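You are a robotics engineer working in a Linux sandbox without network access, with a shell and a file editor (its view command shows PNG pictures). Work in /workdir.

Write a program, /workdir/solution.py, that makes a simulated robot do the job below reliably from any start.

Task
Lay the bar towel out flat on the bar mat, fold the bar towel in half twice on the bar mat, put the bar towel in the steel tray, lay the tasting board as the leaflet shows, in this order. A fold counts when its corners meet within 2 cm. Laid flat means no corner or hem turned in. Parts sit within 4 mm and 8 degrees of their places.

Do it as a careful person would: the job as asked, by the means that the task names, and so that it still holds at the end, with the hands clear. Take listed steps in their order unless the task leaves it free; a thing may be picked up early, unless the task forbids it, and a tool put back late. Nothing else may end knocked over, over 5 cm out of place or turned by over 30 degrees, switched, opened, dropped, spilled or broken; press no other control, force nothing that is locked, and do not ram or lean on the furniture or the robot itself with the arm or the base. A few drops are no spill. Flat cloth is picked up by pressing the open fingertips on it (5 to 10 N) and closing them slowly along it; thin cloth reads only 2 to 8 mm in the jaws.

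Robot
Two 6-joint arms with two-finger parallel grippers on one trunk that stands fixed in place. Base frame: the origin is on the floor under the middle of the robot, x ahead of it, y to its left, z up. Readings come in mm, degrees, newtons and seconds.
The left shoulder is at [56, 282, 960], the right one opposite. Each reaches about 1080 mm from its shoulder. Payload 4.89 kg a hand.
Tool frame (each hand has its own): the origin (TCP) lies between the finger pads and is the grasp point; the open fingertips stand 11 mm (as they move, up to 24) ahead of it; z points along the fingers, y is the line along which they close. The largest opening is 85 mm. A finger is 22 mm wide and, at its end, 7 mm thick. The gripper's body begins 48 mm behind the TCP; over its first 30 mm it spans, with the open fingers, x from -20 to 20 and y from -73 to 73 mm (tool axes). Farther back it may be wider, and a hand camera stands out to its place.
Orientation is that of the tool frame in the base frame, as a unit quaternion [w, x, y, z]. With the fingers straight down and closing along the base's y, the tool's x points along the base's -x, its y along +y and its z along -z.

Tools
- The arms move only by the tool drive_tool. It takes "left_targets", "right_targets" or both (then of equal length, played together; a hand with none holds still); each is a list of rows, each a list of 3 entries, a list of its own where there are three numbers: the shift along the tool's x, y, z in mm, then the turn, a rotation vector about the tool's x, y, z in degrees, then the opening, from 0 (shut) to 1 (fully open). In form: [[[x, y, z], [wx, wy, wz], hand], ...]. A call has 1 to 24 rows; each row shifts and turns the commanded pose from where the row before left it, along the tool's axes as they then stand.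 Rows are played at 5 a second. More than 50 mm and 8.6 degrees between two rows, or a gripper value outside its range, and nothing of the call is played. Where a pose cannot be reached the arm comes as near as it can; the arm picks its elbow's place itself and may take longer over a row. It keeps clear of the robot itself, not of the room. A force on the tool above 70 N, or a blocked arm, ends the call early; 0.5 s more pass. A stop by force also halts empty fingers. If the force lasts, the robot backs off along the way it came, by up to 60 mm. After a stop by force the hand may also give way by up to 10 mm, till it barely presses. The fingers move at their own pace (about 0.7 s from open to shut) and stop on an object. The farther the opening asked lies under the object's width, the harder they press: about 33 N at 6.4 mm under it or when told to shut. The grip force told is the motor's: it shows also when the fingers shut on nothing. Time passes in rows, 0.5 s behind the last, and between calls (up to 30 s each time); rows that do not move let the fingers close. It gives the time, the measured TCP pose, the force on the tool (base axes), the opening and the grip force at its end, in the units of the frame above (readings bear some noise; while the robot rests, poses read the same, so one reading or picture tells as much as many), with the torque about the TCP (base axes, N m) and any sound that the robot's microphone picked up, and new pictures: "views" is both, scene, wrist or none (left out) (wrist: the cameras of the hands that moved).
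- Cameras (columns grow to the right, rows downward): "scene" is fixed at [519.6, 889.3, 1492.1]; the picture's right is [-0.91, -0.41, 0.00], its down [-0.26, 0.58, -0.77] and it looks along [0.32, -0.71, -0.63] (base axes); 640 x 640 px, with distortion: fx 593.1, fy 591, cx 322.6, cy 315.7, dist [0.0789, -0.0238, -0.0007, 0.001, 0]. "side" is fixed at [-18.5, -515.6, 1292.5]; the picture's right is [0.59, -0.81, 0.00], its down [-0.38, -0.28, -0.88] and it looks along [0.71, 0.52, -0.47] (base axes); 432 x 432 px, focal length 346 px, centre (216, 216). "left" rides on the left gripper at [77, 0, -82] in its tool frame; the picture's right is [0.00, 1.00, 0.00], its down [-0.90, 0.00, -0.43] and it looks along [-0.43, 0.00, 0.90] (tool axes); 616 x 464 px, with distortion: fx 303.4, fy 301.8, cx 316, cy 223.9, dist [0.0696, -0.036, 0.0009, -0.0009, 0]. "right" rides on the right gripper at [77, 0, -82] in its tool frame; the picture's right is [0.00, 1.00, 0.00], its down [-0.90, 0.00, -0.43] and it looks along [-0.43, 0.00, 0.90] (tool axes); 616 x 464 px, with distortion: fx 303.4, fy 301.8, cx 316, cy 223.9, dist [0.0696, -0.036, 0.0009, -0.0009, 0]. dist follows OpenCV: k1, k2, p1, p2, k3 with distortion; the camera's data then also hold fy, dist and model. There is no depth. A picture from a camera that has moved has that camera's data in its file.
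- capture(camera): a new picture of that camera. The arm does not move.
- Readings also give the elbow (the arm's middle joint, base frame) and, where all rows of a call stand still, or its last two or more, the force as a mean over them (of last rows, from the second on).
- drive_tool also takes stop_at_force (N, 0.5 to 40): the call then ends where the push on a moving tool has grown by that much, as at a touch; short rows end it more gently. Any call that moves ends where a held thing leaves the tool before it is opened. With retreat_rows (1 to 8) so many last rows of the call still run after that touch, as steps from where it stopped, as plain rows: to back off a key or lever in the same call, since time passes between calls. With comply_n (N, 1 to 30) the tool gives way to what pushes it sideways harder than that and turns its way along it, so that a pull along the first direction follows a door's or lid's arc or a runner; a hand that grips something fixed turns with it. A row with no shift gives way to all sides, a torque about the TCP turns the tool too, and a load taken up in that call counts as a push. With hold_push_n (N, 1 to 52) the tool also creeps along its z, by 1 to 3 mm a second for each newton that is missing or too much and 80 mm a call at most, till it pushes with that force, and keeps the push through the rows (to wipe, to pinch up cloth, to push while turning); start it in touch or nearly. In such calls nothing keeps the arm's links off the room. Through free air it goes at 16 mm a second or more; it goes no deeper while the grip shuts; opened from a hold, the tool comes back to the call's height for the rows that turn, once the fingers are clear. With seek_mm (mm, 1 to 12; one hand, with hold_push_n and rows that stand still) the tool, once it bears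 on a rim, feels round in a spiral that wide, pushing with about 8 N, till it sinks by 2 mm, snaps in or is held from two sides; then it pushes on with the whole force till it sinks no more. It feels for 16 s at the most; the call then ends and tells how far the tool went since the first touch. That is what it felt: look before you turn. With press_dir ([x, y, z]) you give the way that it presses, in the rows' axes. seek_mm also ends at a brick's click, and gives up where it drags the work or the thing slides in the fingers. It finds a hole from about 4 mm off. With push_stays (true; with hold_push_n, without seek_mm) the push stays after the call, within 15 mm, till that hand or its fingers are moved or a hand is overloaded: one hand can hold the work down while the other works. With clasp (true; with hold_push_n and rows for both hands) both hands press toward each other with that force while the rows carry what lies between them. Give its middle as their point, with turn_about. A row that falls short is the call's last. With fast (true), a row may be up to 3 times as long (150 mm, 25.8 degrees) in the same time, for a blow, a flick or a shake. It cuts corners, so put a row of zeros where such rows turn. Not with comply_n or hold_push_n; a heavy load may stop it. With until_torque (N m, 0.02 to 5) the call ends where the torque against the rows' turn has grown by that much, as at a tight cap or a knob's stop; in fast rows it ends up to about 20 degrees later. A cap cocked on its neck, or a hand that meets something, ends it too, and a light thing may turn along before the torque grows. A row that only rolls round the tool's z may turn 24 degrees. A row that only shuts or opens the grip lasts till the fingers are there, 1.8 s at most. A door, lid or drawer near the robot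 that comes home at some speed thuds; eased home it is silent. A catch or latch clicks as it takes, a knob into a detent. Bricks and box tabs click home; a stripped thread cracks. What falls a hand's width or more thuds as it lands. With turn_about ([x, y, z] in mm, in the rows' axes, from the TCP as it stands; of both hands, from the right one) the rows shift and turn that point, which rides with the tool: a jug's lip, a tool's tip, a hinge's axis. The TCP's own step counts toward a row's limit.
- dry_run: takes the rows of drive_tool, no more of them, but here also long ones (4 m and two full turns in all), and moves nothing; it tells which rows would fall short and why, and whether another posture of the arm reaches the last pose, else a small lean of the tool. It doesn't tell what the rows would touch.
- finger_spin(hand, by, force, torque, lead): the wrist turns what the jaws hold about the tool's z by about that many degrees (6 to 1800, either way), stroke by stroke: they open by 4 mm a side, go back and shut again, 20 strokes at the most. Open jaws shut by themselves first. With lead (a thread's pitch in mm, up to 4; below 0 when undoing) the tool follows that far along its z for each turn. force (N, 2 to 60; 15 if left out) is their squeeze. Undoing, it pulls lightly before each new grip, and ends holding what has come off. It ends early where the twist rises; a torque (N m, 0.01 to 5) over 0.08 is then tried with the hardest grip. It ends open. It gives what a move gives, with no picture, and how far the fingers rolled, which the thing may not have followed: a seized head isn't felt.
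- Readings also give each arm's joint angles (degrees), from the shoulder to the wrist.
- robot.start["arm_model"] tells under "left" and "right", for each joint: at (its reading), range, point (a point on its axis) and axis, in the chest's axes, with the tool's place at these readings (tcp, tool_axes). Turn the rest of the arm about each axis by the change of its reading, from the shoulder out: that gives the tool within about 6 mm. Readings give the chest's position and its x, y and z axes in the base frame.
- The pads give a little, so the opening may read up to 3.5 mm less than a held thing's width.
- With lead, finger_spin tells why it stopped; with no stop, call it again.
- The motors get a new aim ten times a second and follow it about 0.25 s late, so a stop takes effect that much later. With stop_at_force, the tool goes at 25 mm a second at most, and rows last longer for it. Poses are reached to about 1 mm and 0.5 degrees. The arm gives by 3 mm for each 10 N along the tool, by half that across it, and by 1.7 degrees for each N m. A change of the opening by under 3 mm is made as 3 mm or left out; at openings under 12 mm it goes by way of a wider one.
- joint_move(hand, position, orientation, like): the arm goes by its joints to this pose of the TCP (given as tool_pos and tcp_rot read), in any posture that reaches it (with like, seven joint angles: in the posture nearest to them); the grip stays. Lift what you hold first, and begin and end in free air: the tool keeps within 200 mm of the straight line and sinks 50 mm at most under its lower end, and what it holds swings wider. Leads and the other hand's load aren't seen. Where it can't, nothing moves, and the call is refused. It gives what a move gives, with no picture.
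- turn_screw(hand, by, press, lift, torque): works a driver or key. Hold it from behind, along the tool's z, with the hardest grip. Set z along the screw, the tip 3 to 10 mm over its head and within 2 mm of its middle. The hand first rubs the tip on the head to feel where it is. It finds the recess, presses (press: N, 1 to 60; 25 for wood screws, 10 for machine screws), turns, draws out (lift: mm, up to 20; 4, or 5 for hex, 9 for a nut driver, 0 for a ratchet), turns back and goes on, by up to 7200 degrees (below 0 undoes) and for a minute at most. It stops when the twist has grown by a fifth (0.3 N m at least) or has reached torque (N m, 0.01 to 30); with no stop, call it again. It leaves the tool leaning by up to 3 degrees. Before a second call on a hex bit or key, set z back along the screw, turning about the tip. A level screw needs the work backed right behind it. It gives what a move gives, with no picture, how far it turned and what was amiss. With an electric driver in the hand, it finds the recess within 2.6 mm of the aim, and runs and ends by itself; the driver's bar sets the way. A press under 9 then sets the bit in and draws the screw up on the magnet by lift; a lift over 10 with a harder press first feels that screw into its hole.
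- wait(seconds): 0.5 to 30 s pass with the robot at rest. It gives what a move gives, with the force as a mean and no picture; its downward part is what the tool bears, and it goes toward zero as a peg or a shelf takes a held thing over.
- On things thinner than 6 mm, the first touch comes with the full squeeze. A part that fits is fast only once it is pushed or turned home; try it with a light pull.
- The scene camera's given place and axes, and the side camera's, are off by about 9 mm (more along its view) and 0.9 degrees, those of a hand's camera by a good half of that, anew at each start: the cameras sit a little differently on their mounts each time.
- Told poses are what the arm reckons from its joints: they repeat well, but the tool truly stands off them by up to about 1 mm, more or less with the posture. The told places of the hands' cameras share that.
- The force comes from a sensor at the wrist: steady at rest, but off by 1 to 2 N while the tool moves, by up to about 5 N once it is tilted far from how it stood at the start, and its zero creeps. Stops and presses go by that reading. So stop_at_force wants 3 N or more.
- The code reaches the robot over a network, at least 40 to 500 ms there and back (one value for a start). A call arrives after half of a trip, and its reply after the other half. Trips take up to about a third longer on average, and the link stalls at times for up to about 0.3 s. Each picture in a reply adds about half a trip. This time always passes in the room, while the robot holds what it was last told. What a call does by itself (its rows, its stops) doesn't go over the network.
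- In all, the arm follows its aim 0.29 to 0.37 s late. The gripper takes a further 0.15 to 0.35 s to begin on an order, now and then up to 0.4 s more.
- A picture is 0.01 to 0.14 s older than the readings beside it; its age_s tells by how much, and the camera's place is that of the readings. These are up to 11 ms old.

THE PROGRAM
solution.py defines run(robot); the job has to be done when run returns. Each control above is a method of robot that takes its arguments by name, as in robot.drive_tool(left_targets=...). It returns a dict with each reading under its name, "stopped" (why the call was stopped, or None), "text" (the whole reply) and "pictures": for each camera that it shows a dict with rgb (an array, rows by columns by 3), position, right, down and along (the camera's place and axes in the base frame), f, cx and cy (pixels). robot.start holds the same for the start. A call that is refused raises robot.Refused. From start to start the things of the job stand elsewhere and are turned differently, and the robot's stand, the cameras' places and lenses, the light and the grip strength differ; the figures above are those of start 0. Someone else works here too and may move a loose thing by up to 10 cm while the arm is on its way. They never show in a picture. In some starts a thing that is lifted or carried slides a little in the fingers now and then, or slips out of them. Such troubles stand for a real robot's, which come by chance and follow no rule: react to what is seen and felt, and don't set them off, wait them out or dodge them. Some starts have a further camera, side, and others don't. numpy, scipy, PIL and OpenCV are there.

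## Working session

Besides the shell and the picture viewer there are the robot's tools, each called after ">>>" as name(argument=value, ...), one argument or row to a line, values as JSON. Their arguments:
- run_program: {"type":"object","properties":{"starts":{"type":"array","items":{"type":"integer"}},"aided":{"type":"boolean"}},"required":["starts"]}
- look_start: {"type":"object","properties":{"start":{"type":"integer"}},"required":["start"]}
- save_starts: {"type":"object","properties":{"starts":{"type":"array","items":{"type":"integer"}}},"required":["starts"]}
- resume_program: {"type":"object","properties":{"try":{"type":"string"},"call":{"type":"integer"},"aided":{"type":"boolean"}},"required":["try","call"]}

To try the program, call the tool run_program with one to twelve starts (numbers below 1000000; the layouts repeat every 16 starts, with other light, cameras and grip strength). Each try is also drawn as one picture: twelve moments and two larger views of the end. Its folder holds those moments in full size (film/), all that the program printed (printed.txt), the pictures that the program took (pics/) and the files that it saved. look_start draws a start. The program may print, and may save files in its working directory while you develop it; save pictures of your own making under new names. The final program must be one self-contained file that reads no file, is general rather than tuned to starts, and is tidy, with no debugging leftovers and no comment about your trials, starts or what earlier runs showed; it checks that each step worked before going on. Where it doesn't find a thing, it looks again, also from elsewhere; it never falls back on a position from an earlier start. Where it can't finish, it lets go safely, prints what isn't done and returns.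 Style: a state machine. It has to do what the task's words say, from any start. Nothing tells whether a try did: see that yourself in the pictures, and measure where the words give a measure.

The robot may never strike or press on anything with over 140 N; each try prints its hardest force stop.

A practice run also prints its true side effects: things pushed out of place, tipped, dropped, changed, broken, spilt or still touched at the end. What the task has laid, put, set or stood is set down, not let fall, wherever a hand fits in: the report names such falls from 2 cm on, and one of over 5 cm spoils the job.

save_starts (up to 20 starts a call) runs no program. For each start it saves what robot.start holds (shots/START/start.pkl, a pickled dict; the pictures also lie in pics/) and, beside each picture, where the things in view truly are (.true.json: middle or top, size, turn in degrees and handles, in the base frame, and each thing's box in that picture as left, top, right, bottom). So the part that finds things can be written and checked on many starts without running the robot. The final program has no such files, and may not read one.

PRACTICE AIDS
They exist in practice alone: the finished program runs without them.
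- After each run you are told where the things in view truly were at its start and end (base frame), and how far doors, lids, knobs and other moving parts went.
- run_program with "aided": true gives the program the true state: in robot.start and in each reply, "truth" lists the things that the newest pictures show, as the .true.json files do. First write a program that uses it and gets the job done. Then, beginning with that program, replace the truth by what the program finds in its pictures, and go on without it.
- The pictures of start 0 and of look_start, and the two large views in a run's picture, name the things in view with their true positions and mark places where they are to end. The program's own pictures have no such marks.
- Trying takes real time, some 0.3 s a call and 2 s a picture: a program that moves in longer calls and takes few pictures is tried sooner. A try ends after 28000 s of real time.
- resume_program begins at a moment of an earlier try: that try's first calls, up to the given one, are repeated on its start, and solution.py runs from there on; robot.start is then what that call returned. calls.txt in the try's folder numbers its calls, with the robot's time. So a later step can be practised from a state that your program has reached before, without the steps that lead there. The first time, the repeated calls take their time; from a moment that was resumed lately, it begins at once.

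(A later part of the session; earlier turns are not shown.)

```bash
cd /workdir; ls runs/076_start208 runs/076_start208/film; ls runs/076_start208/pics | grep png | tr '\n' ' '; echo; python3 - <<'E'
for l in open('runs/076_start208/calls.txt').read().splitlines()[118:]: print(l[:60],end=' | ')
E
cat src/j_board.py
```

```text
runs/076_start208:
calls.txt
film
film.png
pics
printed.txt
solution.py

runs/076_start208/film:
00_0s.png
01_42s.png
02_82s.png
03_125s.png
04_185s.png
05_270s.png
06_345s.png
07_478s.png
08_660s.png
09_827s.png
10_974s.png
11_1115s.png
000_left.png 000_right.png 000_scene.png 000_side.png 001_left.png 001_right.png 002_left.png 002_right.png 004_left.png 004_right.png 005_left.png 005_right.png 016_left.png 016_right.png 019_right.png 021_right.png 033_left.png 033_right.png 055_left.png 055_right.png 071_left.png 071_right.png 076_left.png 076_right.png 087_left.png 087_right.png 101_left.png 101_right.png 103_right.png 104_right.png 133_right.png 135_right.png 137_left.png 138_left.png 139_left.png 140_left.png 141_left.png 142_left.png 143_left.png 148_left.png 154_left.png 155_left.png 156_left.png 160_left.png 166_left.png 167_left.png 168_left.png 169_left.png 174_left.png 180_left.png 181_left.png 182_left.png 186_left.png 192_left.png 197_left.png 198_left.png 199_left.png 204_left.png 209_left.png 210_left.png 211_left.png 213_left.png 214_left.png 215_left.png 216_left.png 217_left.png 218_left.png 219_left.png 221_left.png 222_left.png 223_left.png 224_left.png 225_left.png 229_left.png 235_left.png 241_left.png 251_left.png 252_left.png 253_left.png 254_left.png 255_left.png 256_left.png 257_left.png 259_left.png 260_left.png 261_left.png 262_left.png 263_left.png 268_left.png 273_left.png 274_left.png 275_left.png 276_left.png 277_left.png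 278_left.png 279_left.png 280_left.png 282_left.png 283_left.png 284_left.png 288_left.png 293_left.png 294_left.png 295_left.png 297_left.png 298_left.png 299_left.png 300_left.png 301_left.png 302_left.png 303_left.png 304_left.png 309_left.png 315_left.png 316_left.png 317_left.png 322_left.png 327_left.png 333_left.png 342_left.png 343_left.png 344_left.png 345_left.png 350_left.png 356_left.png 357_left.png 
119 417.1 s drive_tool | 120 418.9 s drive_tool | 121 422.6 s drive_tool | 122 426.0 s drive_tool | 123 430.9 s drive_tool | 124 436.2 s drive_tool | 125 439.1 s drive_tool | 126 440.9 s drive_tool | 127 444.1 s drive_tool | 128 446.4 s drive_tool | 129 448.5 s drive_tool | 130 450.6 s drive_tool | 131 454.0 s drive_tool | 132 455.9 s drive_tool | 133 459.6 s drive_tool | 134 463.0 s drive_tool | 135 467.8 s drive_tool | 136 470.1 s drive_tool | 137 472.9 s drive_tool | 138 475.2 s drive_tool | 139 478.2 s drive_tool | 140 481.2 s drive_tool | 141 483.5 s drive_tool | 142 486.2 s drive_tool | 143 488.1 s drive_tool | 144 491.8 s drive_tool | 145 494.6 s drive_tool | 146 499.4 s drive_tool | 147 501.6 s drive_tool | 148 504.2 s drive_tool | 149 506.4 s drive_tool | 150 509.4 s drive_tool | 151 512.6 s drive_tool | 152 514.9 s drive_tool | 153 517.7 s drive_tool | 154 519.9 s drive_tool | 155 523.1 s drive_tool | 156 526.2 s drive_tool | 157 528.4 s drive_tool | 158 530.6 s drive_tool | 159 532.5 s drive_tool | 160 536.2 s drive_tool | 161 539.4 s drive_tool | 162 544.3 s drive_tool | 163 546.5 s drive_tool | 164 549.4 s drive_tool | 165 551.5 s drive_tool | 166 554.7 s drive_tool | 167 557.7 s drive_tool | 168 559.7 s drive_tool | 169 561.9 s drive_tool | 170 564.2 s drive_tool | 171 572.1 s drive_tool | 172 574.5 s drive_tool | 173 578.7 s drive_tool | 174 581.0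 s drive_tool | 175 589.6 s drive_tool | 176 591.9 s drive_tool | 177 601.0 s drive_tool | 178 603.2 s drive_tool | 179 607.4 s drive_tool | 180 609.5 s drive_tool | 181 613.0 s drive_tool | 182 615.0 s drive_tool | 183 619.6 s drive_tool | 184 622.5 s drive_tool | 185 626.7 s drive_tool | 186 629.1 s drive_tool | 187 630.9 s drive_tool | 188 633.2 s drive_tool | 189 650.4 s drive_tool | 190 653.4 s drive_tool | 191 655.8 s drive_tool | 192 657.7 s drive_tool | 193 659.9 s drive_tool | 194 677.3 s drive_tool | 195 680.3 s drive_tool | 196 682.8 s drive_tool | 197 684.6 s drive_tool | 198 686.8 s drive_tool | 199 704.0 s drive_tool | 200 708.4 s drive_tool | 201 710.9 s drive_tool | 202 712.7 s drive_tool | 203 715.9 s drive_tool | 204 717.9 s drive_tool | 205 720.0 s drive_tool | 206 722.3 s drive_tool | 207 732.1 s drive_tool | 208 734.7 s drive_tool | 209 740.6 s drive_tool | 210 743.7 s drive_tool | 211 751.6 s drive_tool | 212 753.9 s drive_tool | 213 765.8 s drive_tool | 214 768.9 s drive_tool | 215 777.8 s drive_tool | 216 779.7 s drive_tool | 217 784.2 s drive_tool | 218 787.0 s drive_tool | 219 791.4 s drive_tool | 220 793.9 s drive_tool | 221 796.3 s drive_tool | 222 798.5 s drive_tool | 223 802.8 s drive_tool | 224 804.8 s drive_tool | 225 807.0 s drive_tool | 226 812.1 s drive_tool | 227 814.6 s drive_tool | 228 817.8 s drive_tool | 229 820.0 s drive_tool | 230 824.1 s drive_tool | 231 826.5 s drive_tool | 232 831.6 s drive_tool | 233 833.8 s drive_tool | 234 838.3 s drive_tool | 235 840.2 s drive_tool | 236 844.7 s drive_tool | 237 847.9 s drive_tool | 238 851.9 s drive_tool | 239 854.5 s drive_tool | 240 856.8 s drive_tool | 241 859.1 s drive_tool | 242 862.5 s drive_tool | 243 864.3 s drive_tool | 244 866.5 s drive_tool | 245 876.0 s drive_tool | 246 878.5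 s drive_tool | 247 884.2 s drive_tool | 248 886.4 s drive_tool | 249 894.9 s drive_tool | 250 897.1 s drive_tool | 251 908.8 s drive_tool | 252 911.0 s drive_tool | 253 920.4 s drive_tool | 254 922.6 s drive_tool | 255 927.1 s drive_tool | 256 930.3 s drive_tool | 257 934.3 s drive_tool | 258 936.8 s drive_tool | 259 938.6 s drive_tool | 260 940.9 s drive_tool | 261 958.2 s drive_tool | 262 961.5 s drive_tool | 263 963.3 s drive_tool | 264 965.7 s drive_tool | 265 967.9 s drive_tool | 266 969.7 s drive_tool | 267 974.3 s drive_tool | 268 977.3 s drive_tool | 269 981.3 s drive_tool | 270 983.8 s drive_tool | 271 985.7 s drive_tool | 272 987.9 s drive_tool | 273 1005.1 s drive_tool | 274 1008.1 s drive_tool | 275 1010.6 s drive_tool | 276 1012.5 s drive_tool | 277 1014.7 s drive_tool | 278 1032.1 s drive_tool | 279 1035.2 s drive_tool | 280 1037.7 s drive_tool | 281 1039.5 s drive_tool | 282 1041.8 s drive_tool | 283 1059.0 s drive_tool | 284 1063.2 s drive_tool | 285 1065.8 s drive_tool | 286 1067.6 s drive_tool | 287 1070.8 s drive_tool | 288 1072.6 s drive_tool | 289 1074.8 s drive_tool | 290 1077.0 s drive_tool | 291 1079.0 s drive_tool | 292 1080.8 s drive_tool | 293 1085.4 s drive_tool | 294 1088.0 s drive_tool | 295 1091.8 s drive_tool | 296 1094.3 s drive_tool | 297 1096.0 s drive_tool | 298 1098.3 s drive_tool | 299 1105.3 s drive_tool | 300 1108.6 s drive_tool | 301 1110.2 s drive_tool | 302 1112.2 s drive_tool | 303 1114.0 s drive_tool | 304 1115.2 s drive_tool | 

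# ---------------------------------------------------------------- laying the tasting board

CLEAR = 95.0                # carried this high, a part passes over all glasses


@dataclass(frozen=True, eq=False)
class Kind:
    name: str
    edges: np.ndarray   # of what has its colour
    pale: np.ndarray    # and of what is paler
    size: np.ndarray
    round: bool
    grip: float         # the fingertips' height over its foot
    row: float          # its seats: how far ahead of the board's middle they are,
    floor: float        # how high their floors lie over the table,
    depth: float        # how deep they are
    yaw: float          # and how the hand is turned there


GLASSES = Kind("taster glass", GLASS, GLASS_BODY, GLASS_SIZE, round=True, grip=36, row=WELL_ROW,
               floor=BOARD_HEIGHT - WELL_DEPTH, depth=WELL_DEPTH, yaw=70)
BLOCKS = Kind("name block", BLOCK, LABELS, BLOCK_SIZE, round=False, grip=15, row=SLOT_ROW - 0.5,
              floor=BOARD_HEIGHT, depth=SLOT_RIM, yaw=0)
UPRIGHT, LEANING, LYING, INVERTED = 0, 55, 90, 180


@dataclass(eq=False)
class Part:
    kind: Kind
    colour: str
    place: np.ndarray       # the spot under its middle, and its heading
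    tilt: int = UPRIGHT     # how far it is tipped toward its heading
    score: float = 0.0
    known: bool = False     # whether the hand itself has just set it there

    @property
    def size(self):
        return np.abs(turn((0, 1, 0), self.tilt)) @ self.kind.size

    @property
    def fallen(self):
        return self.tilt in (LEANING, LYING)

    @property
    def round(self):
        return self.kind.round and not self.fallen

    @property
    def edges(self):
        return self.tipped(self.kind.edges)

    def tipped(self, edges):
        axes = turn((0, 1, 0), self.tilt)
        edges = edges @ axes.T
        edges[:, 0] += ((0, 0, self.size[2]) - self.kind.size[2] * axes[:, 2]) / 2
        return edges

    def distance(self, points):
        """How far the points are from it."""
        local = Box(self.place[:2], self.place[3], self.size[:2]).local(points)
        if self.round:
            aside = np.linalg.norm(local, axis=1) - self.size[0] / 2
        else:
            aside = np.linalg.norm(np.maximum(np.abs(local) - self.size[:2] / 2, 0), axis=1)
        return np.hypot(np.maximum(aside, 0), np.maximum(points[:, 2] - self.place[2] - self.size[2], 0))

    def fit(self, view):
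        """Set its place and score by a close view. If it lies, its heading becomes that of its top."""
        coloured, bright = Matcher([view], self.colour), Matcher([view], "bright")
        fits = [coloured.refine(self.edges, self.place + (0, 0, 0, flip), (8, 8, 0, 0 if self.round else 10))
                for flip in ((0, 90, 180, 270) if self.tilt == LYING else (0,))]
        pale = self.tipped(self.kind.pale)
        self.place, self.score = max(fits, key=lambda fit: fit[1] + bright.scores(pale, *placed(fit[0][None]), 2.0)[0])


@dataclass
class Grip:
    """A held part's origin and axes, from the fingertips along the tool's axes."""
    origin: np.ndarray
    axes: np.ndarray

    def at(self, place, **pace):
        """The waypoint that puts the part at (x, y, z, heading)."""
        axes = turn((0, 0, 1), place[3]) @ self.axes.T
        return To(place[:3] - axes @ self.origin, axes, **pace)

    def tipping(self, part, tipped):
        """The same grip, for setting the part down with another tilt."""
        axes = self.axes @ turn((0, 1, 0), part.tilt - tipped.tilt)
        return Grip(self.origin + (part.size[2] * self.axes[:, 2] - tipped.size[2] * axes[:, 2]) / 2, axes)


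def raised(place, by):
    return place + (0, 0, by, 0)


def hand_balls(gap):
    """Balls that cover the fingers and the camera, from the fingertips along the tool's axes, and their radii."""
    balls = [(x, side * (gap / 2 + out), -back, radius) for x in (-6, 6) for side in (1, -1)
             for out, back, radius in ((3.5, 6, 5), (6, 20, 8), (11, 36, 11), (19, 54, 13), (27, 76, 14))]
    return np.array(balls + [(85, y, -112, 22) for y in (-8, 8)], float)


class Laying:
    """The left hand at work on the tasting board."""

    def __init__(self, arms, mat):
        self.arms, self.mat = arms, mat
        self.table = mat.z - MAT_THICKNESS
        self.board, self.order = None, None
        self.seated = set()
        self.set_aside = {}     # by colour, the parts that the hand has set down on the way
        self.vain = []          # parts that were not there when seen from close by
        self.asides = []        # how far aside the camera showed the parts that the fingers had centred

    def move(self, *waypoints, **options):
        return self.arms.move({"left": list(waypoints)}, **options)

    def look(self, point, up, lean, yaw=0.0):
        """A view with the open hand that high over a point of the table."""
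        tip = vec(point, self.table + up)
        axes = self.arms.leaning("left", tip, yaw, lean)
        return self.arms.look({"left": (tip, hand_axes(yaw, lean) if axes is None else axes)})[0]

    def parts_seated(self):
        return [Part(kind, colour, self.seat(kind, colour)) for kind, colour in self.seated]

    def fit_board(self, view, guess=None):
        """Set the board's place by the edges that a view shows near a guess or its last place. True if it does."""
        start = vec(self.board.middle, self.table, self.board.angle) if guess is None else guess
        points = start[:3] + SEATS[:, 0] @ turn((0, 0, 1), start[3]).T
        pixels = view.project(points)
        shown = view.sees(pixels) & (pixels[:, 1] < (FINGER_ROW - 0.035) * len(view.rgb))
        for part, share in itertools.product(self.parts_seated(), np.linspace(0, 0.4, 9)):
            shown &= part.distance(points + share * (view.position - points)) > 2
        if shown.sum() < 20:
            return False
        place, score = Matcher([view], "bright").refine(SEATS[shown], start, (5, 5, 0, 2.5))
        note('board', place.round(1).tolist(), round(score * 100))
        if score < (FAINT if length(place - start) < 3 else LIKELY):
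            return False
        self.board = Box(place[:2], place[3], BOARD_SIZE, self.table)
        return True

    def find_board(self):
        """Find the board, first where it was last seen, then beside the mat; and fit its seats from close by."""
        if self.board and self.fit_board(self.look(self.board.middle + (10, 0), 150, 0)):
            return
        area = Box(self.mat.world((-40, self.mat.size[1] / 2 + 190)), self.mat.angle, vec(320, 380), self.table)
        for ahead, aside in ((-120, -30), (-40, 110), (-160, 110), (-40, -140)):
            view = self.look(area.world((ahead, aside)), 290, 12)
            place, score = Matcher([view], "bright").search(BOARD, area, 8, np.arange(-60, 61, 6))
            note('search board', place, round(score * 100))
            if score > LIKELY and self.fit_board(self.look(place[:2] + (10, 0), 150, 0), place):
                return
        raise Trouble("the tasting board was not found")

    def read_leaflet(self):
        """Read the colours in the board's columns, until two views agree on them."""
        read = []
        for ahead, aside, up in ((140, -60, 210), (140, -150, 210), (140, 40, 210), (140, -240, 230), (70, -100, 260),
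                                 (140, 130, 230), (70, -200, 260), (70, 0, 260)):
            self.order = order_on_leaflet(self.look(self.board.world((ahead, aside)), up, 25))
            if self.order and self.order in read:
                return
            read.append(self.order)
        raise Trouble("the leaflet could not be read")

    def seat(self, kind, colour):
        column = COLUMNS[self.order.index(colour)]
        return vec(self.board.world((kind.row, column)), self.table + kind.floor, self.board.angle)

    def check_seats(self, kind):
        """Look which parts of a kind sit down in their seats. True if all do.

        Glare can hide a part that was felt to go in. That one counts unless it shows on the rim or somewhere else.
        """
        views = [self.look(self.board.world(spot), 190, 4) for spot in ((-45, 65), (-10, -65))]
        self.fit_board(views[1])
        shown = kind.edges[kind.edges[:, 0, 2] > kind.depth]
        hidden = set()
        for colour in self.order:
            seat, matcher = self.seat(kind, colour), Matcher(views, colour)
            _, down = matcher.refine(shown, seat, (2, 2, 0, 0))
            _, perched = matcher.refine(shown, raised(seat, kind.depth), (4, 4, 0, 0))
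            note('check', kind.name, colour, round(down * 100), round(perched * 100))
            if down <= max(LIKELY, perched):
                self.seated.remove((kind, colour))
                if perched < LIKELY:
                    hidden.add((kind, colour))
        if hidden:
            strays = {(kind, part.colour) for part in self.find_parts(kind, thorough=True)
                      if part.score > SURE and length((part.place - self.seat(kind, part.colour))[:2]) > 4}
            self.seated |= hidden - strays
        return not self.missing(kind)

    def missing(self, kind):
        return [colour for colour in self.order if (kind, colour) not in self.seated]

    def find_part(self, views, kind, colour, tilts):
        """The likeliest way in which the views show a part, with one of these tilts, on the table or the board."""
        table = Box(self.board.world((110, -30)), self.board.angle, vec(440, 680), self.table)
        board = replace(self.board, z=self.table + BOARD_HEIGHT)
        taken = self.parts_seated() + [part for part in self.vain if (part.kind, part.colour) == (kind, colour)]
        matcher, best = Matcher(views, colour), Part(kind, colour, None)
        for tilt, area in itertools.product(tilts, (table, board)):
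            part = Part(kind, colour, None, tilt)
            angles = [0] if part.round else np.arange(-90, 270 if tilt == LEANING else 90, 15)
            part.place, part.score = matcher.search(part.edges, area, 4, angles, 8 * (area is board or tilt == LEANING))
            note('found', kind.name, colour, tilt, part.place, round(part.score * 100))
            part.score -= 0.06 * (tilt in (LEANING, INVERTED))
            if self.mat.outside(part.place) < 0:
                part.place[2] = self.mat.z
            free = all(other.distance(part.place[None]) > 15 for other in taken)
            if part.score > (best.score if free else SURE):
                best = part
            if best.score > SURE:
                break
        return best

    def find_parts(self, kind, thorough):
        """The parts of a kind that are not yet seated: one at least, or if `thorough` as many as can be seen."""
        parts = [self.set_aside.get(colour, Part(kind, colour, None)) for colour in self.missing(kind)]
        tilts = (UPRIGHT, LYING, LEANING, INVERTED)[:3 + kind.round if thorough else 2]
        for spots in (((50, -70), (50, 100)), ((130, -190), (130, 0)), ((130, 200), (-40, 200)),
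                      ((-60, -100), (-60, 60)), ((-20, -340), (20, -200))):
            views = [self.look(self.board.world(spot), 215, 18) for spot in spots]
            parts = [part if part.score > SURE else
                     max(part, self.find_part(views, kind, part.colour, tilts), key=lambda part: part.score)
                     for part in parts]
            if (all if thorough else any)(part.score > SURE for part in parts):
                break
        return [part for part in parts if part.score > LIKELY]

    def grasp(self, part, others):
        """The fingertips' place and the hand's axes that take a part with the most room, and that room."""
        width = part.size[1]
        height = {LYING: max(part.size[2] / 2 - 10, 2), LEANING: part.size[2] / 2 - 4}.get(part.tilt, part.kind.grip)
        tip = part.place[:3] + (0, 0, height - tip_retreat(width))
        balls = hand_balls(width + 16)
        best = (-math.inf, None, -math.inf)
        for yaw in range(-90, 91, 15) if part.round else [wrap(part.place[3], 180)]:
            axes = self.arms.leaning("left", tip + (0, 0, CLEAR + 10), yaw)
            if axes is not None:
                lifted = tip + (0, 0, max(FINGER_WIDTH / 2 * length(axes[:2, 2]) - height + 1, 0))
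                points = lifted + balls[:, :3] @ axes.T
                room = min([(other.distance(points) - balls[:, 3]).min() for other in others] + [10])
                merit = room - abs(yaw) / 30 - 10 * length(axes[:2, 2])
                best = (merit, To(lifted, axes), room) if merit > best[0] else best
        return best[1:]

    def sight(self, part, others):
        """Look at a part from close by and set its place right. False if it is not there.

        One that the hand has just set down may show faintly, as the black block does on the mat.
        """
        self.set_aside.pop(part.colour, None)
        for _ in range(3):
            grasp, _ = self.grasp(part, others)
            if grasp is None:
                return False
            before, back = replace(part), unit(grasp.axes[:, 0] * (1, 1, 0))
            part.fit(self.arms.look({"left": (vec(grasp.tip[:2], part.place[2] + CLEAR) + 25 * back, grasp.axes)})[0])
            note('close', part.colour, part.place, round(part.score * 100))
            if part.score < LIKELY:
                self.vain.append(before)
                part.place = before.place
                return part.known and part.score > FAINT / 2
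            if length((part.place - before.place)[:2]) < 6:
                return True
        return False

    def take(self, part, grasp):
        """Pick a part up at this waypoint. Gives the grip, or None."""
        arms, width = self.arms, part.size[1]
        above = vec(grasp.tip[:2], part.place[2] + CLEAR)
        self.move(To(above, grasp.axes, width + 16), To(rows=2))
        reached = self.move(To(grasp.tip, step=10), To(), stop_at_force=8)
        if reached:
            self.move(To(gap=width - 12, rows=4), To(rows=3))
        note('gripped', reached)
        if not reached or abs(arms.opening("left") - width + 1) > 5:
            self.move(To(gap=width + 16), To(rows=3), To(above, step=20))
            return None
        axes = arms.axes("left")
        backward = part.fallen and abs(wrap(part.place[3] - self.yaw())) > 90
        return Grip(axes.T @ (part.place[:3] - arms.tip("left")) * (1, 0, 1),
                    axes.T @ turn((0, 0, 1), self.yaw() + 180 * backward))

    def yaw(self):
        return wrap(heading(self.arms.axes("left")[:, 1]) - 90)

    def carry(self, grip, place, **options):
        """Take the held part over the others to a place in the air. False, with the hand open, if it got lost."""
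        clear = vec(place[:2], self.table + CLEAR, place[3])
        carried = self.move(To(by=(0, 0, CLEAR - 5), step=20), grip.at(clear, step=30), grip.at(place, step=20),
                            To(rows=2), **options)
        if carried and self.arms.holds("left"):
            return True
        note('SLIP')
        if self.arms.holds("left"):
            self.move(To(by=(0, 0, -2 * CLEAR), step=10), stop_at_force=4)
        self.release(WIDEST - 20)
        return False

    def release(self, width):
        self.move(To(gap=width + 7, rows=2), To(rows=3), To(by=(0, 0, 25), step=10), To(by=(0, 0, 60)))

    def set_down(self, part, grip, place):
        """Set the held part down on a level spot. True if it got there."""
        if not self.carry(grip, raised(place, 20)):
            return False
        self.set_aside[part.colour] = replace(part, place=place, score=1.0, known=True)
        self.move(grip.at(raised(place, -20), step=3), stop_at_force=3)
        self.move(To(rows=4), hold_push_n=3, press_dir=self.downward())
        self.release(part.size[1])
        return True

    def downward(self):
        return (-self.arms.axes("left")[2]).tolist()

    def height_over(self, grip, place):
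        return (self.arms.tip("left") + self.arms.axes("left") @ grip.origin)[2] - place[2]

    def shift_in_hand(self, view, part, grip):
        """How far the view shows the held part off its place in the grip, and the score of that."""
        tip, axes = self.arms.tip("left"), self.arms.axes("left")

        def poses_of(shifts):
            return tip + (shifts + grip.origin) @ axes.T, np.tile(axes @ grip.axes, (len(shifts), 1, 1))

        matcher = Matcher([view], part.colour)
        fits = [matcher.refine(part.edges, (0, 0, slide), (4, 3, 0), poses_of) for slide in (0, 8, 16, 24)]
        shift, score = max(fits, key=lambda fit: fit[1] + 0.1 * (fit[0][2] == 0))
        note('in hand', shift.round(1).tolist(), round(score * 100))
        self.asides.append(shift[1])
        return vec(shift[0], np.median(self.asides), shift[2]), score

    def insert(self, kind, grip, seat):
        """Lower the held part into its seat; if it bears on the rim, feel for the hole. True if it is down."""
        self.move(grip.at(raised(seat, kind.depth + 5), step=10), To(rows=2))
        self.move(grip.at(raised(seat, -12), step=2.5), stop_at_force=4)
        self.move(To(rows=6), hold_push_n=4, press_dir=self.downward())
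        first = high = self.height_over(grip, seat)
        note('down', high, self.arms.force("left"))
        if high > 2.5:
            seek = {"seek_mm": 4} if high > kind.depth - 4 else {}
            self.move(To(rows=10), hold_push_n=8, press_dir=self.downward(), **seek)
            high = self.height_over(grip, seat)
            note('sought', high, self.arms.force("left"))
        return -6 < high < max(3.0, first - 0.7 * kind.depth)

    def put(self, part, grip, wary):
        """Set the held part in its seat. True if it went in; if not, it is put back where it stood.

        When `wary`, it is also put back if it has slid in the fingers.
        """
        kind, turned = part.kind, vec(0, 0, 0, part.kind.yaw)
        home = vec(part.place[:3], self.yaw())
        for aim in (0, -1.2, 1.2):
            if not self.carry(grip, raised(self.seat(kind, part.colour) + turned, 42 if kind.round else 48), look=True):
                return False
            snapshot('hover')
            view = self.arms.view("left")
            shift, score = self.shift_in_hand(view, part, grip)
            grip = replace(grip, origin=grip.origin + (0, 0, shift[2]))
            if not self.fit_board(view) or (wary and (score < FAINT or length(shift[::2]) > 3.5)):
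                break
            seen = replace(grip, origin=grip.origin + (shift[0] + aim, shift[1], 0))
            if self.insert(kind, seen, self.seat(kind, part.colour) + turned):
                self.release(part.size[1])
                snapshot('put')
                return True
        note('PUT BACK')
        self.set_down(part, grip, home if self.board.outside(home) > 0 else self.spare_spot(home[3]))
        return False

    def spare_spot(self, angle):
        return vec(self.mat.world((-75, 40)), self.mat.z, angle)

    def set_right(self, part, grip):
        """Lay the held, upset part on the mat, take it again aslant and tip it a quarter turn toward upright."""
        own_heading = heading(self.arms.axes("left") @ grip.axes[:, 0])
        spot = self.spare_spot(math.copysign(90, self.yaw()) + own_heading - self.yaw())
        laid = replace(part, place=spot, tilt=max(part.tilt, LYING), known=True)
        if not (self.set_down(laid, grip.tipping(part, laid), spot) and self.sight(laid, [])):
            return
        snapshot('lying')
        tip = laid.place[:3] + (0, 0, max(laid.size[2] / 2 - 5, 10))
        grip = self.take(laid, To(tip, hand_axes(laid.place[3], -50)))
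        if grip:
            tipped = replace(laid, tilt=laid.tilt - 90)
            self.set_down(tipped, grip.tipping(laid, tipped), laid.place)
            snapshot('stood')

    def make_room(self, block, others):
        """Take a block whose ends are hemmed in by its faces, and set it down on the most open spot."""
        crossed = Part(replace(BLOCKS, size=BLOCK_SIZE[[1, 0, 2]]), block.colour, block.place + (0, 0, 0, 90))
        grasp, _ = self.grasp(crossed, others)
        grip = grasp and self.take(crossed, grasp)
        if grip:
            spots = at_height(self.board.world(grid((110, 140, 170), range(-90, 91, 15))), self.table)
            spot = spots[np.min([other.distance(spots) for other in others], 0).argmax()]
            self.set_down(crossed, grip, vec(spot, math.copysign(90, self.yaw())))
            self.set_aside.pop(block.colour, None)

    def try_to_seat(self, part, others, failures):
        """Seat a part, or else bring it a step nearer to that. True if it is seated."""
        if not self.sight(part, others):
            return False
        grasp, room = self.grasp(part, others)
        note('room', round(room, 1))
        if part.kind is BLOCKS and part.tilt == UPRIGHT and room < (-1, 4, -math.inf)[failures % 3]:
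            self.make_room(part, others)
            return False
        grip = grasp and self.take(part, grasp)
        if grip and part.tilt != UPRIGHT:
            self.set_right(part, grip)
            return False
        return bool(grip) and self.put(part, grip, wary=failures < 2)

    def lay(self, kind):
        """Seat all parts of a kind that are not yet seated."""
        failures = Counter()
        while self.missing(kind):
            parts = self.find_parts(kind, thorough=bool(failures))
            if not parts:
                raise Trouble(f"the {self.missing(kind)[0]} {kind.name} was not found")
            others = {part: [other for other in parts if other is not part] + self.parts_seated() for part in parts}
            part = max(parts, key=lambda part: min(self.grasp(part, others[part])[1], 3) - 10 * failures[part.colour])
            if failures[part.colour] > 6:
                raise Trouble(f"the {part.colour} {kind.name} could not be seated")
            note('TAKE', part.colour, kind.name)
            if self.try_to_seat(part, others[part], failures[part.colour]):
                self.seated.add((kind, part.colour))
            else:
                failures[part.colour] += 1
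                self.find_board()
```

View /workdir/runs/076_start208/film.png

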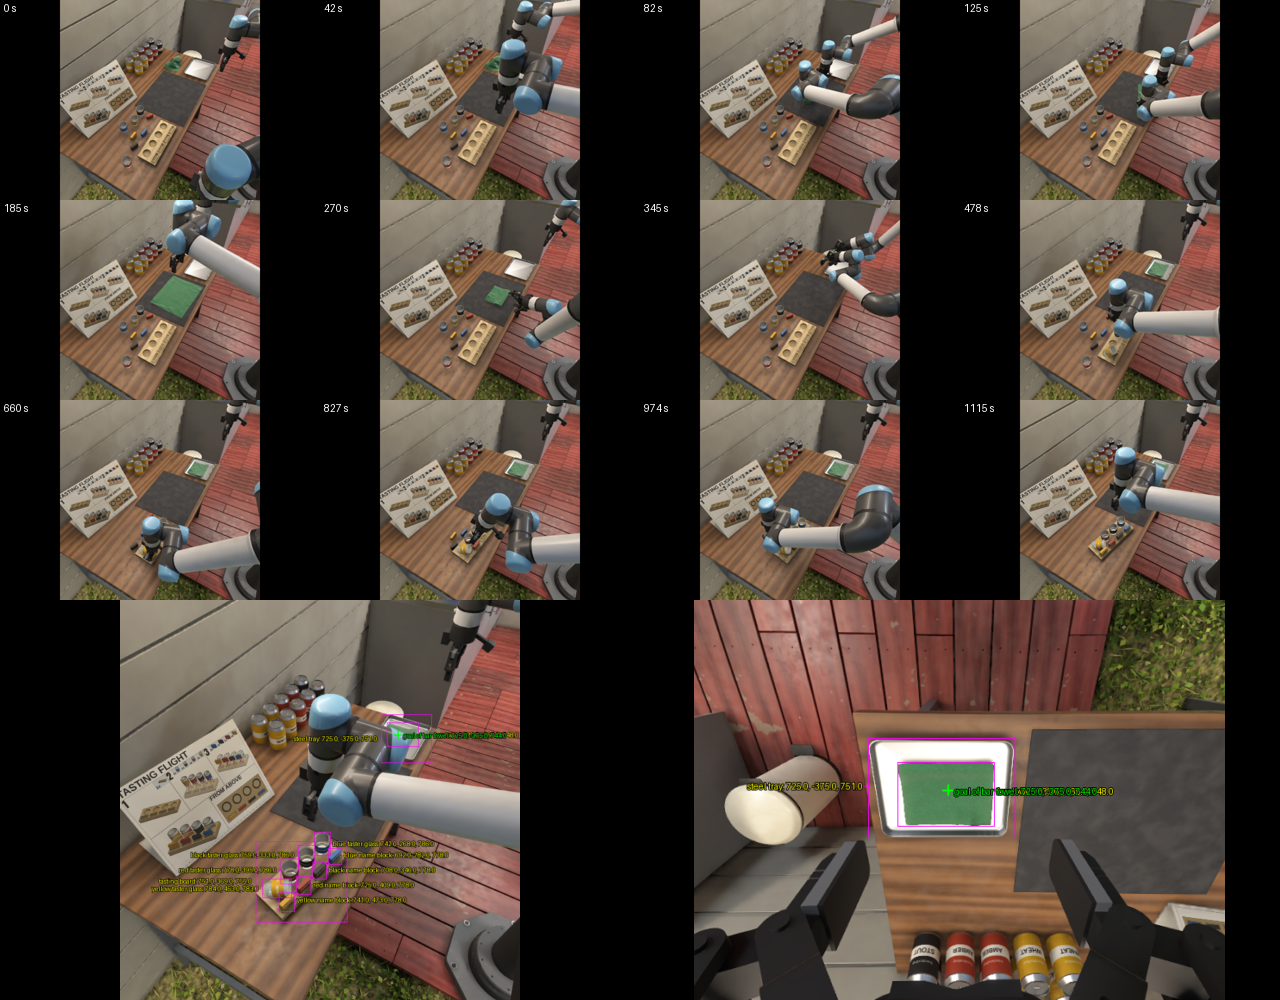

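View /workdir/runs/076_start207/film.png

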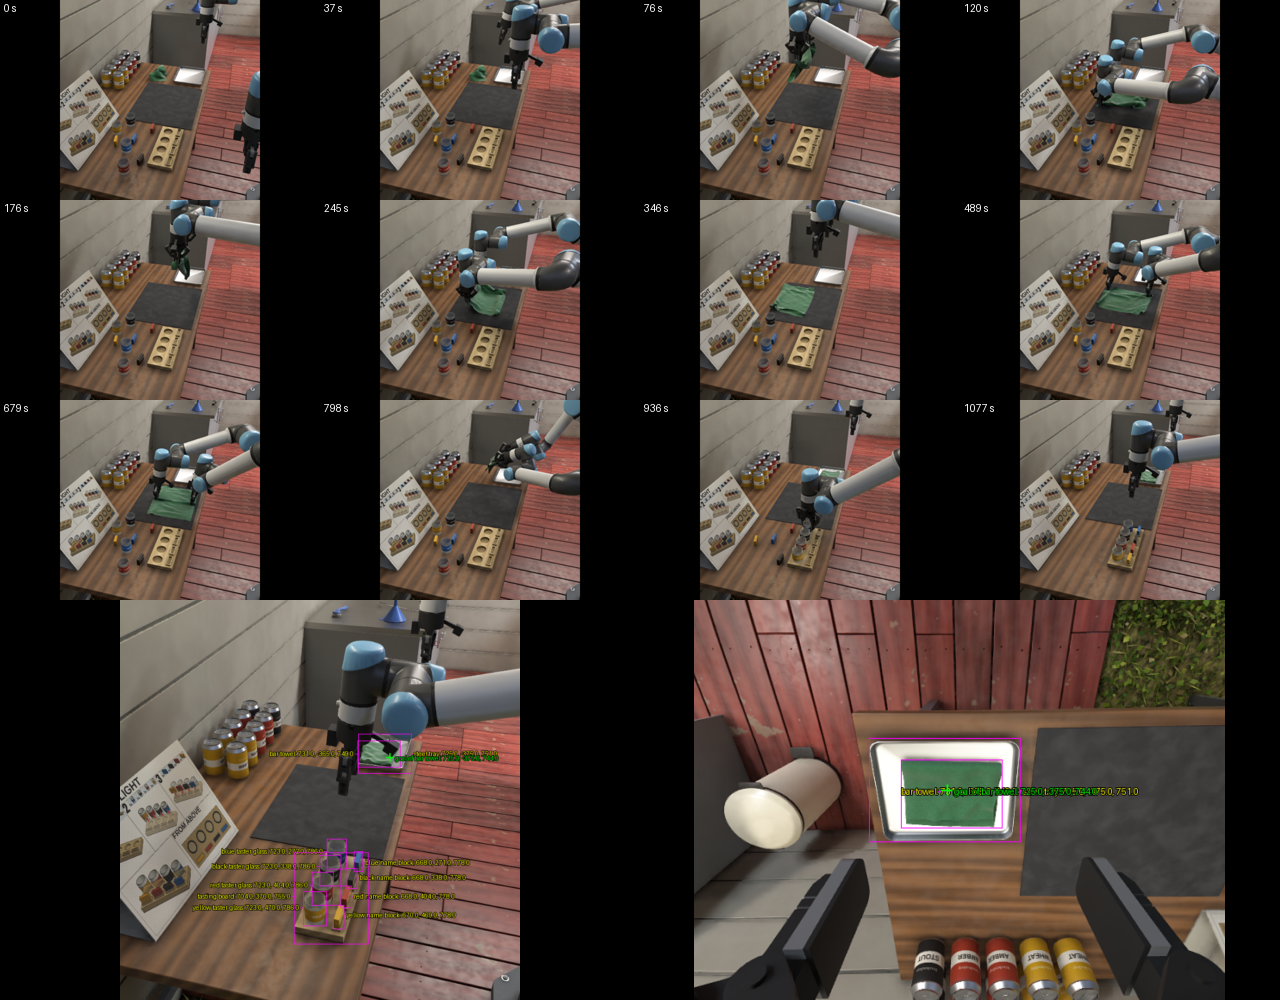

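```bash
cd /workdir; python3 - <<'E'
import cv2, numpy as np, glob
def mont(fs,out,cols,w=308,h=232):
    ims=[]
    for f in fs:
        im=cv2.resize(cv2.imread(f),(w,h),interpolation=cv2.INTER_AREA); cv2.putText(im,f.split('/')[-1][:5],(4,16),0,0.55,(255,255,255),2); ims.append(im)
    while len(ims)%cols: ims.append(np.zeros_like(ims[0]))
    cv2.imwrite(out,np.vstack([np.hstack(ims[i:i+cols]) for i in range(0,len(ims),cols)]))
n=[148,154,160,166,169,174,180,181,182,186,192,197,198,199,204,209,210,211,213,214,215,216,217,218,219,221,222,223,224,225,229,235,241,251,252,356]
mont([f'runs/076_start208/pics/{k:03d}_left.png' for k in n],'view/m208.png',6)
fs=sorted(glob.glob('runs/076_start207/pics/*_right.png'))[-7:]
print(fs)
mont(fs[:3]+fs[-3:],'view/m207.png',3,616,464)
E
cat src/i_things.py | sed -n 1,125p
```

```text
['runs/076_start207/pics/275_right.png', 'runs/076_start207/pics/284_right.png', 'runs/076_start207/pics/296_right.png', 'runs/076_start207/pics/298_right.png', 'runs/076_start207/pics/299_right.png', 'runs/076_start207/pics/325_right.png', 'runs/076_start207/pics/326_right.png']
# ---------------------------------------------------------------- seeing rigid things

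COLOURS = ("yellow", "red", "black", "blue")
BOARD_SIZE, BOARD_HEIGHT, SLOT_RIM = vec(110, 270), 22.5, 7.5
WELL_ROW, SLOT_ROW, WELL_DEPTH = 18.0, -36.0, 12.5
COLUMNS = vec(99, 33, -33, -99)
BLOCK_SIZE, SLOT_SIZE = vec(12, 44.5, 32), vec(14, 46)
GLASS_SIZE = vec(47, 47, 72)
TRAY_SIZE, TRAY_HEIGHT = vec(190, 240), 22.0
MAT_THICKNESS = 4.0
FAINT, LIKELY, SURE = 0.35, 0.5, 0.7    # scores of a thing that is seen


def ramp(values, none, full):
    return np.clip((values - none) / (full - none), 0, 1)


def blackness(red, reddish, yellowish):
    """How much darker and greyer each pixel is than the wood: the wood around it, where that lies in the sun."""
    wood = (np.abs(reddish - 0.25) < 0.15) & (np.abs(yellowish - 0.3) < 0.2)
    wood = wood if wood.any() else ~wood
    light = red - np.maximum(np.median(red[wood]), blur(red * wood, 25) / (blur(wood, 25) + 0.01))
    warm = reddish + yellowish - np.median((reddish + yellowish)[wood])
    plain = ramp(reddish, 0.75, 0.55) * ramp(yellowish, 0.9, 0.7) * ramp(reddish + yellowish, -0.6, -0.35)
    return cv2.erode(plain, disc(2)) * np.clip(-1.3 * (light + np.maximum(warm, -0.5)), 0, 2.5)


def likeness(view, colour):
    """For each pixel: how much it looks like this colour, from 0 to 1; the deepest black goes higher."""
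    red, green, blue = np.moveaxis(np.log(blur(view.rgb, 0.7) + 4), -1, 0)
    reddish, yellowish = red - green, green - blue
    return {"yellow": lambda: ramp(yellowish - np.maximum(reddish, 0.25), 0.15, 0.5),
            "red": lambda: ramp(reddish, 0.36, 0.58) * ramp(yellowish - reddish, 0.1, -0.1),
            "blue": lambda: ramp(reddish + yellowish, -0.15, -0.5),
            "black": lambda: blackness(red, reddish, yellowish),
            "steel": lambda: ramp(reddish + yellowish, 0.33, 0.2) * ramp(reddish, -0.25, -0.15),
            "bright": lambda: 4 * green}[colour]().astype(np.float32)


def ring(radius, z, middle=(0, 0)):
    return np.array([vec(middle + radius * toward(angle), z) for angle in range(0, 360, 12)])


def rectangle(size, z, middle=(0, 0)):
    return at_height(Box(vec(middle), 0, vec(size)).corners(), z)


def edges_of(faces, spacing=4.0):
    """Points along the edges of flat faces, which run counter-clockwise as seen from outside.

    Each comes with its edge's direction, its face's normal and that of the face beyond the edge, if there is one.
    """
    normals = [unit(np.cross(face[1] - face[0], face[2] - face[1])) for face in faces]
    sides = {(tuple(a), tuple(b)): normal
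             for face, normal in zip(faces, normals) for a, b in zip(face, np.roll(face, -1, 0))}
    rows = []
    for (a, b), normal in sides.items():
        run = vec(b) - a
        count = max(round(length(run) / spacing), 1)
        rows += [(a + run * (i + 0.5) / count, unit(run), normal, sides.get((b, a), np.zeros(3))) for i in range(count)]
    return np.array(rows)


def hole(face):
    """The edges of a hole of this outline."""
    return edges_of([face]) * np.array([1, -1, 1, 1])[:, None]


def walls(lower, upper):
    return [np.array([lower[i - 1], lower[i], upper[i], upper[i - 1]]) for i in range(len(lower))]


GLASS = edges_of(walls(ring(21.7, 24), ring(23.8, 40)) + walls(ring(23.8, 40), ring(23.3, 56)), 6)
GLASS_BODY = edges_of(walls(ring(19, 0), ring(21.7, 24)) + walls(ring(21.7, 24), ring(22.5, 72))
                      + [ring(22.5, 72), ring(19, 0)[::-1]], 6)
LABELS = edges_of(walls(rectangle((BLOCK_SIZE[0], 35), 16), rectangle((BLOCK_SIZE[0], 35), 24))[0::2], 3)
BLOCK = edges_of(walls(rectangle(BLOCK_SIZE[:2], 0), rectangle(BLOCK_SIZE[:2], BLOCK_SIZE[2]))
                 + [rectangle(BLOCK_SIZE[:2], BLOCK_SIZE[2]), rectangle(BLOCK_SIZE[:2], 0)[::-1]])
TRAY = edges_of([rectangle(TRAY_SIZE, TRAY_HEIGHT)], 10)
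BOARD_SIDES = edges_of(walls(rectangle(BOARD_SIZE, 0), rectangle(BOARD_SIZE, BOARD_HEIGHT)), 8)
BOARD = np.vstack([edges_of([rectangle(BOARD_SIZE, BOARD_HEIGHT)], 8), BOARD_SIDES[BOARD_SIDES[:, 0, 2] == 0]])
SEATS = np.vstack([BOARD]
                  + [hole(ring(22.5, BOARD_HEIGHT, (WELL_ROW, y))) for y in COLUMNS]
                  + [hole(rectangle(SLOT_SIZE, BOARD_HEIGHT + SLOT_RIM, (SLOT_ROW, y))) for y in COLUMNS])


def dot(a, b):
    return np.einsum("...i,...i", a, b)


def grid(*ranges):
    return np.array(list(itertools.product(*ranges)), float)


def placed(places):
    """Origins and axes of things at rows of (x, y, z, heading)."""
    return places[:, :3], Rotation.from_rotvec(places[:, 3:] * (0, 0, 1), degrees=True).as_matrix()


class Matcher:
    """Tells how well views show a thing of a given colour in one pose or another."""

    def __init__(self, views, colour):
        self.views = views
        self.images = [np.dstack([likeness(view, colour), np.log(blur(view.rgb, 0.7) + 12)]) for view in views]

    def scores(self, edges, origins, axes, reach):
        """From 0 to 1 for each pose: the contrast across the thing's outline, `reach` to either side of it."""
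        offsets, tangents, faces, beyond = edges.swapaxes(0, 1)[:, None] @ axes.swapaxes(1, 2)
        points = origins[:, None] + offsets
        total, count, whole = 0.0, 0.0, 0.0
        for view, image in zip(self.views, self.images):
            sight = view.position - points
            shown = (dot(faces, sight) > 0) & (dot(beyond, sight) <= 0)
            outward = np.cross(tangents, sight)
            outward *= reach / np.sqrt(dot(outward, outward))[..., None]
            (inner, seen), (outer, _) = view.sample(points - outward, image), view.sample(points + outward, image)
            change = inner - outer
            contrast = 0.7 * np.tanh(1.5 * change[..., 0]) / np.tanh(1.5)
            contrast += 0.3 * np.tanh(2 * np.sqrt(dot(change[..., 1:], change[..., 1:])))
            total += (contrast * (shown & seen)).sum(1)
            count += (shown & seen).sum(1)
            whole += shown.mean(0).sum() / len(self.views)
        return total / np.maximum(count + 1, whole * min(0.6 * len(self.views), 1.5))
```

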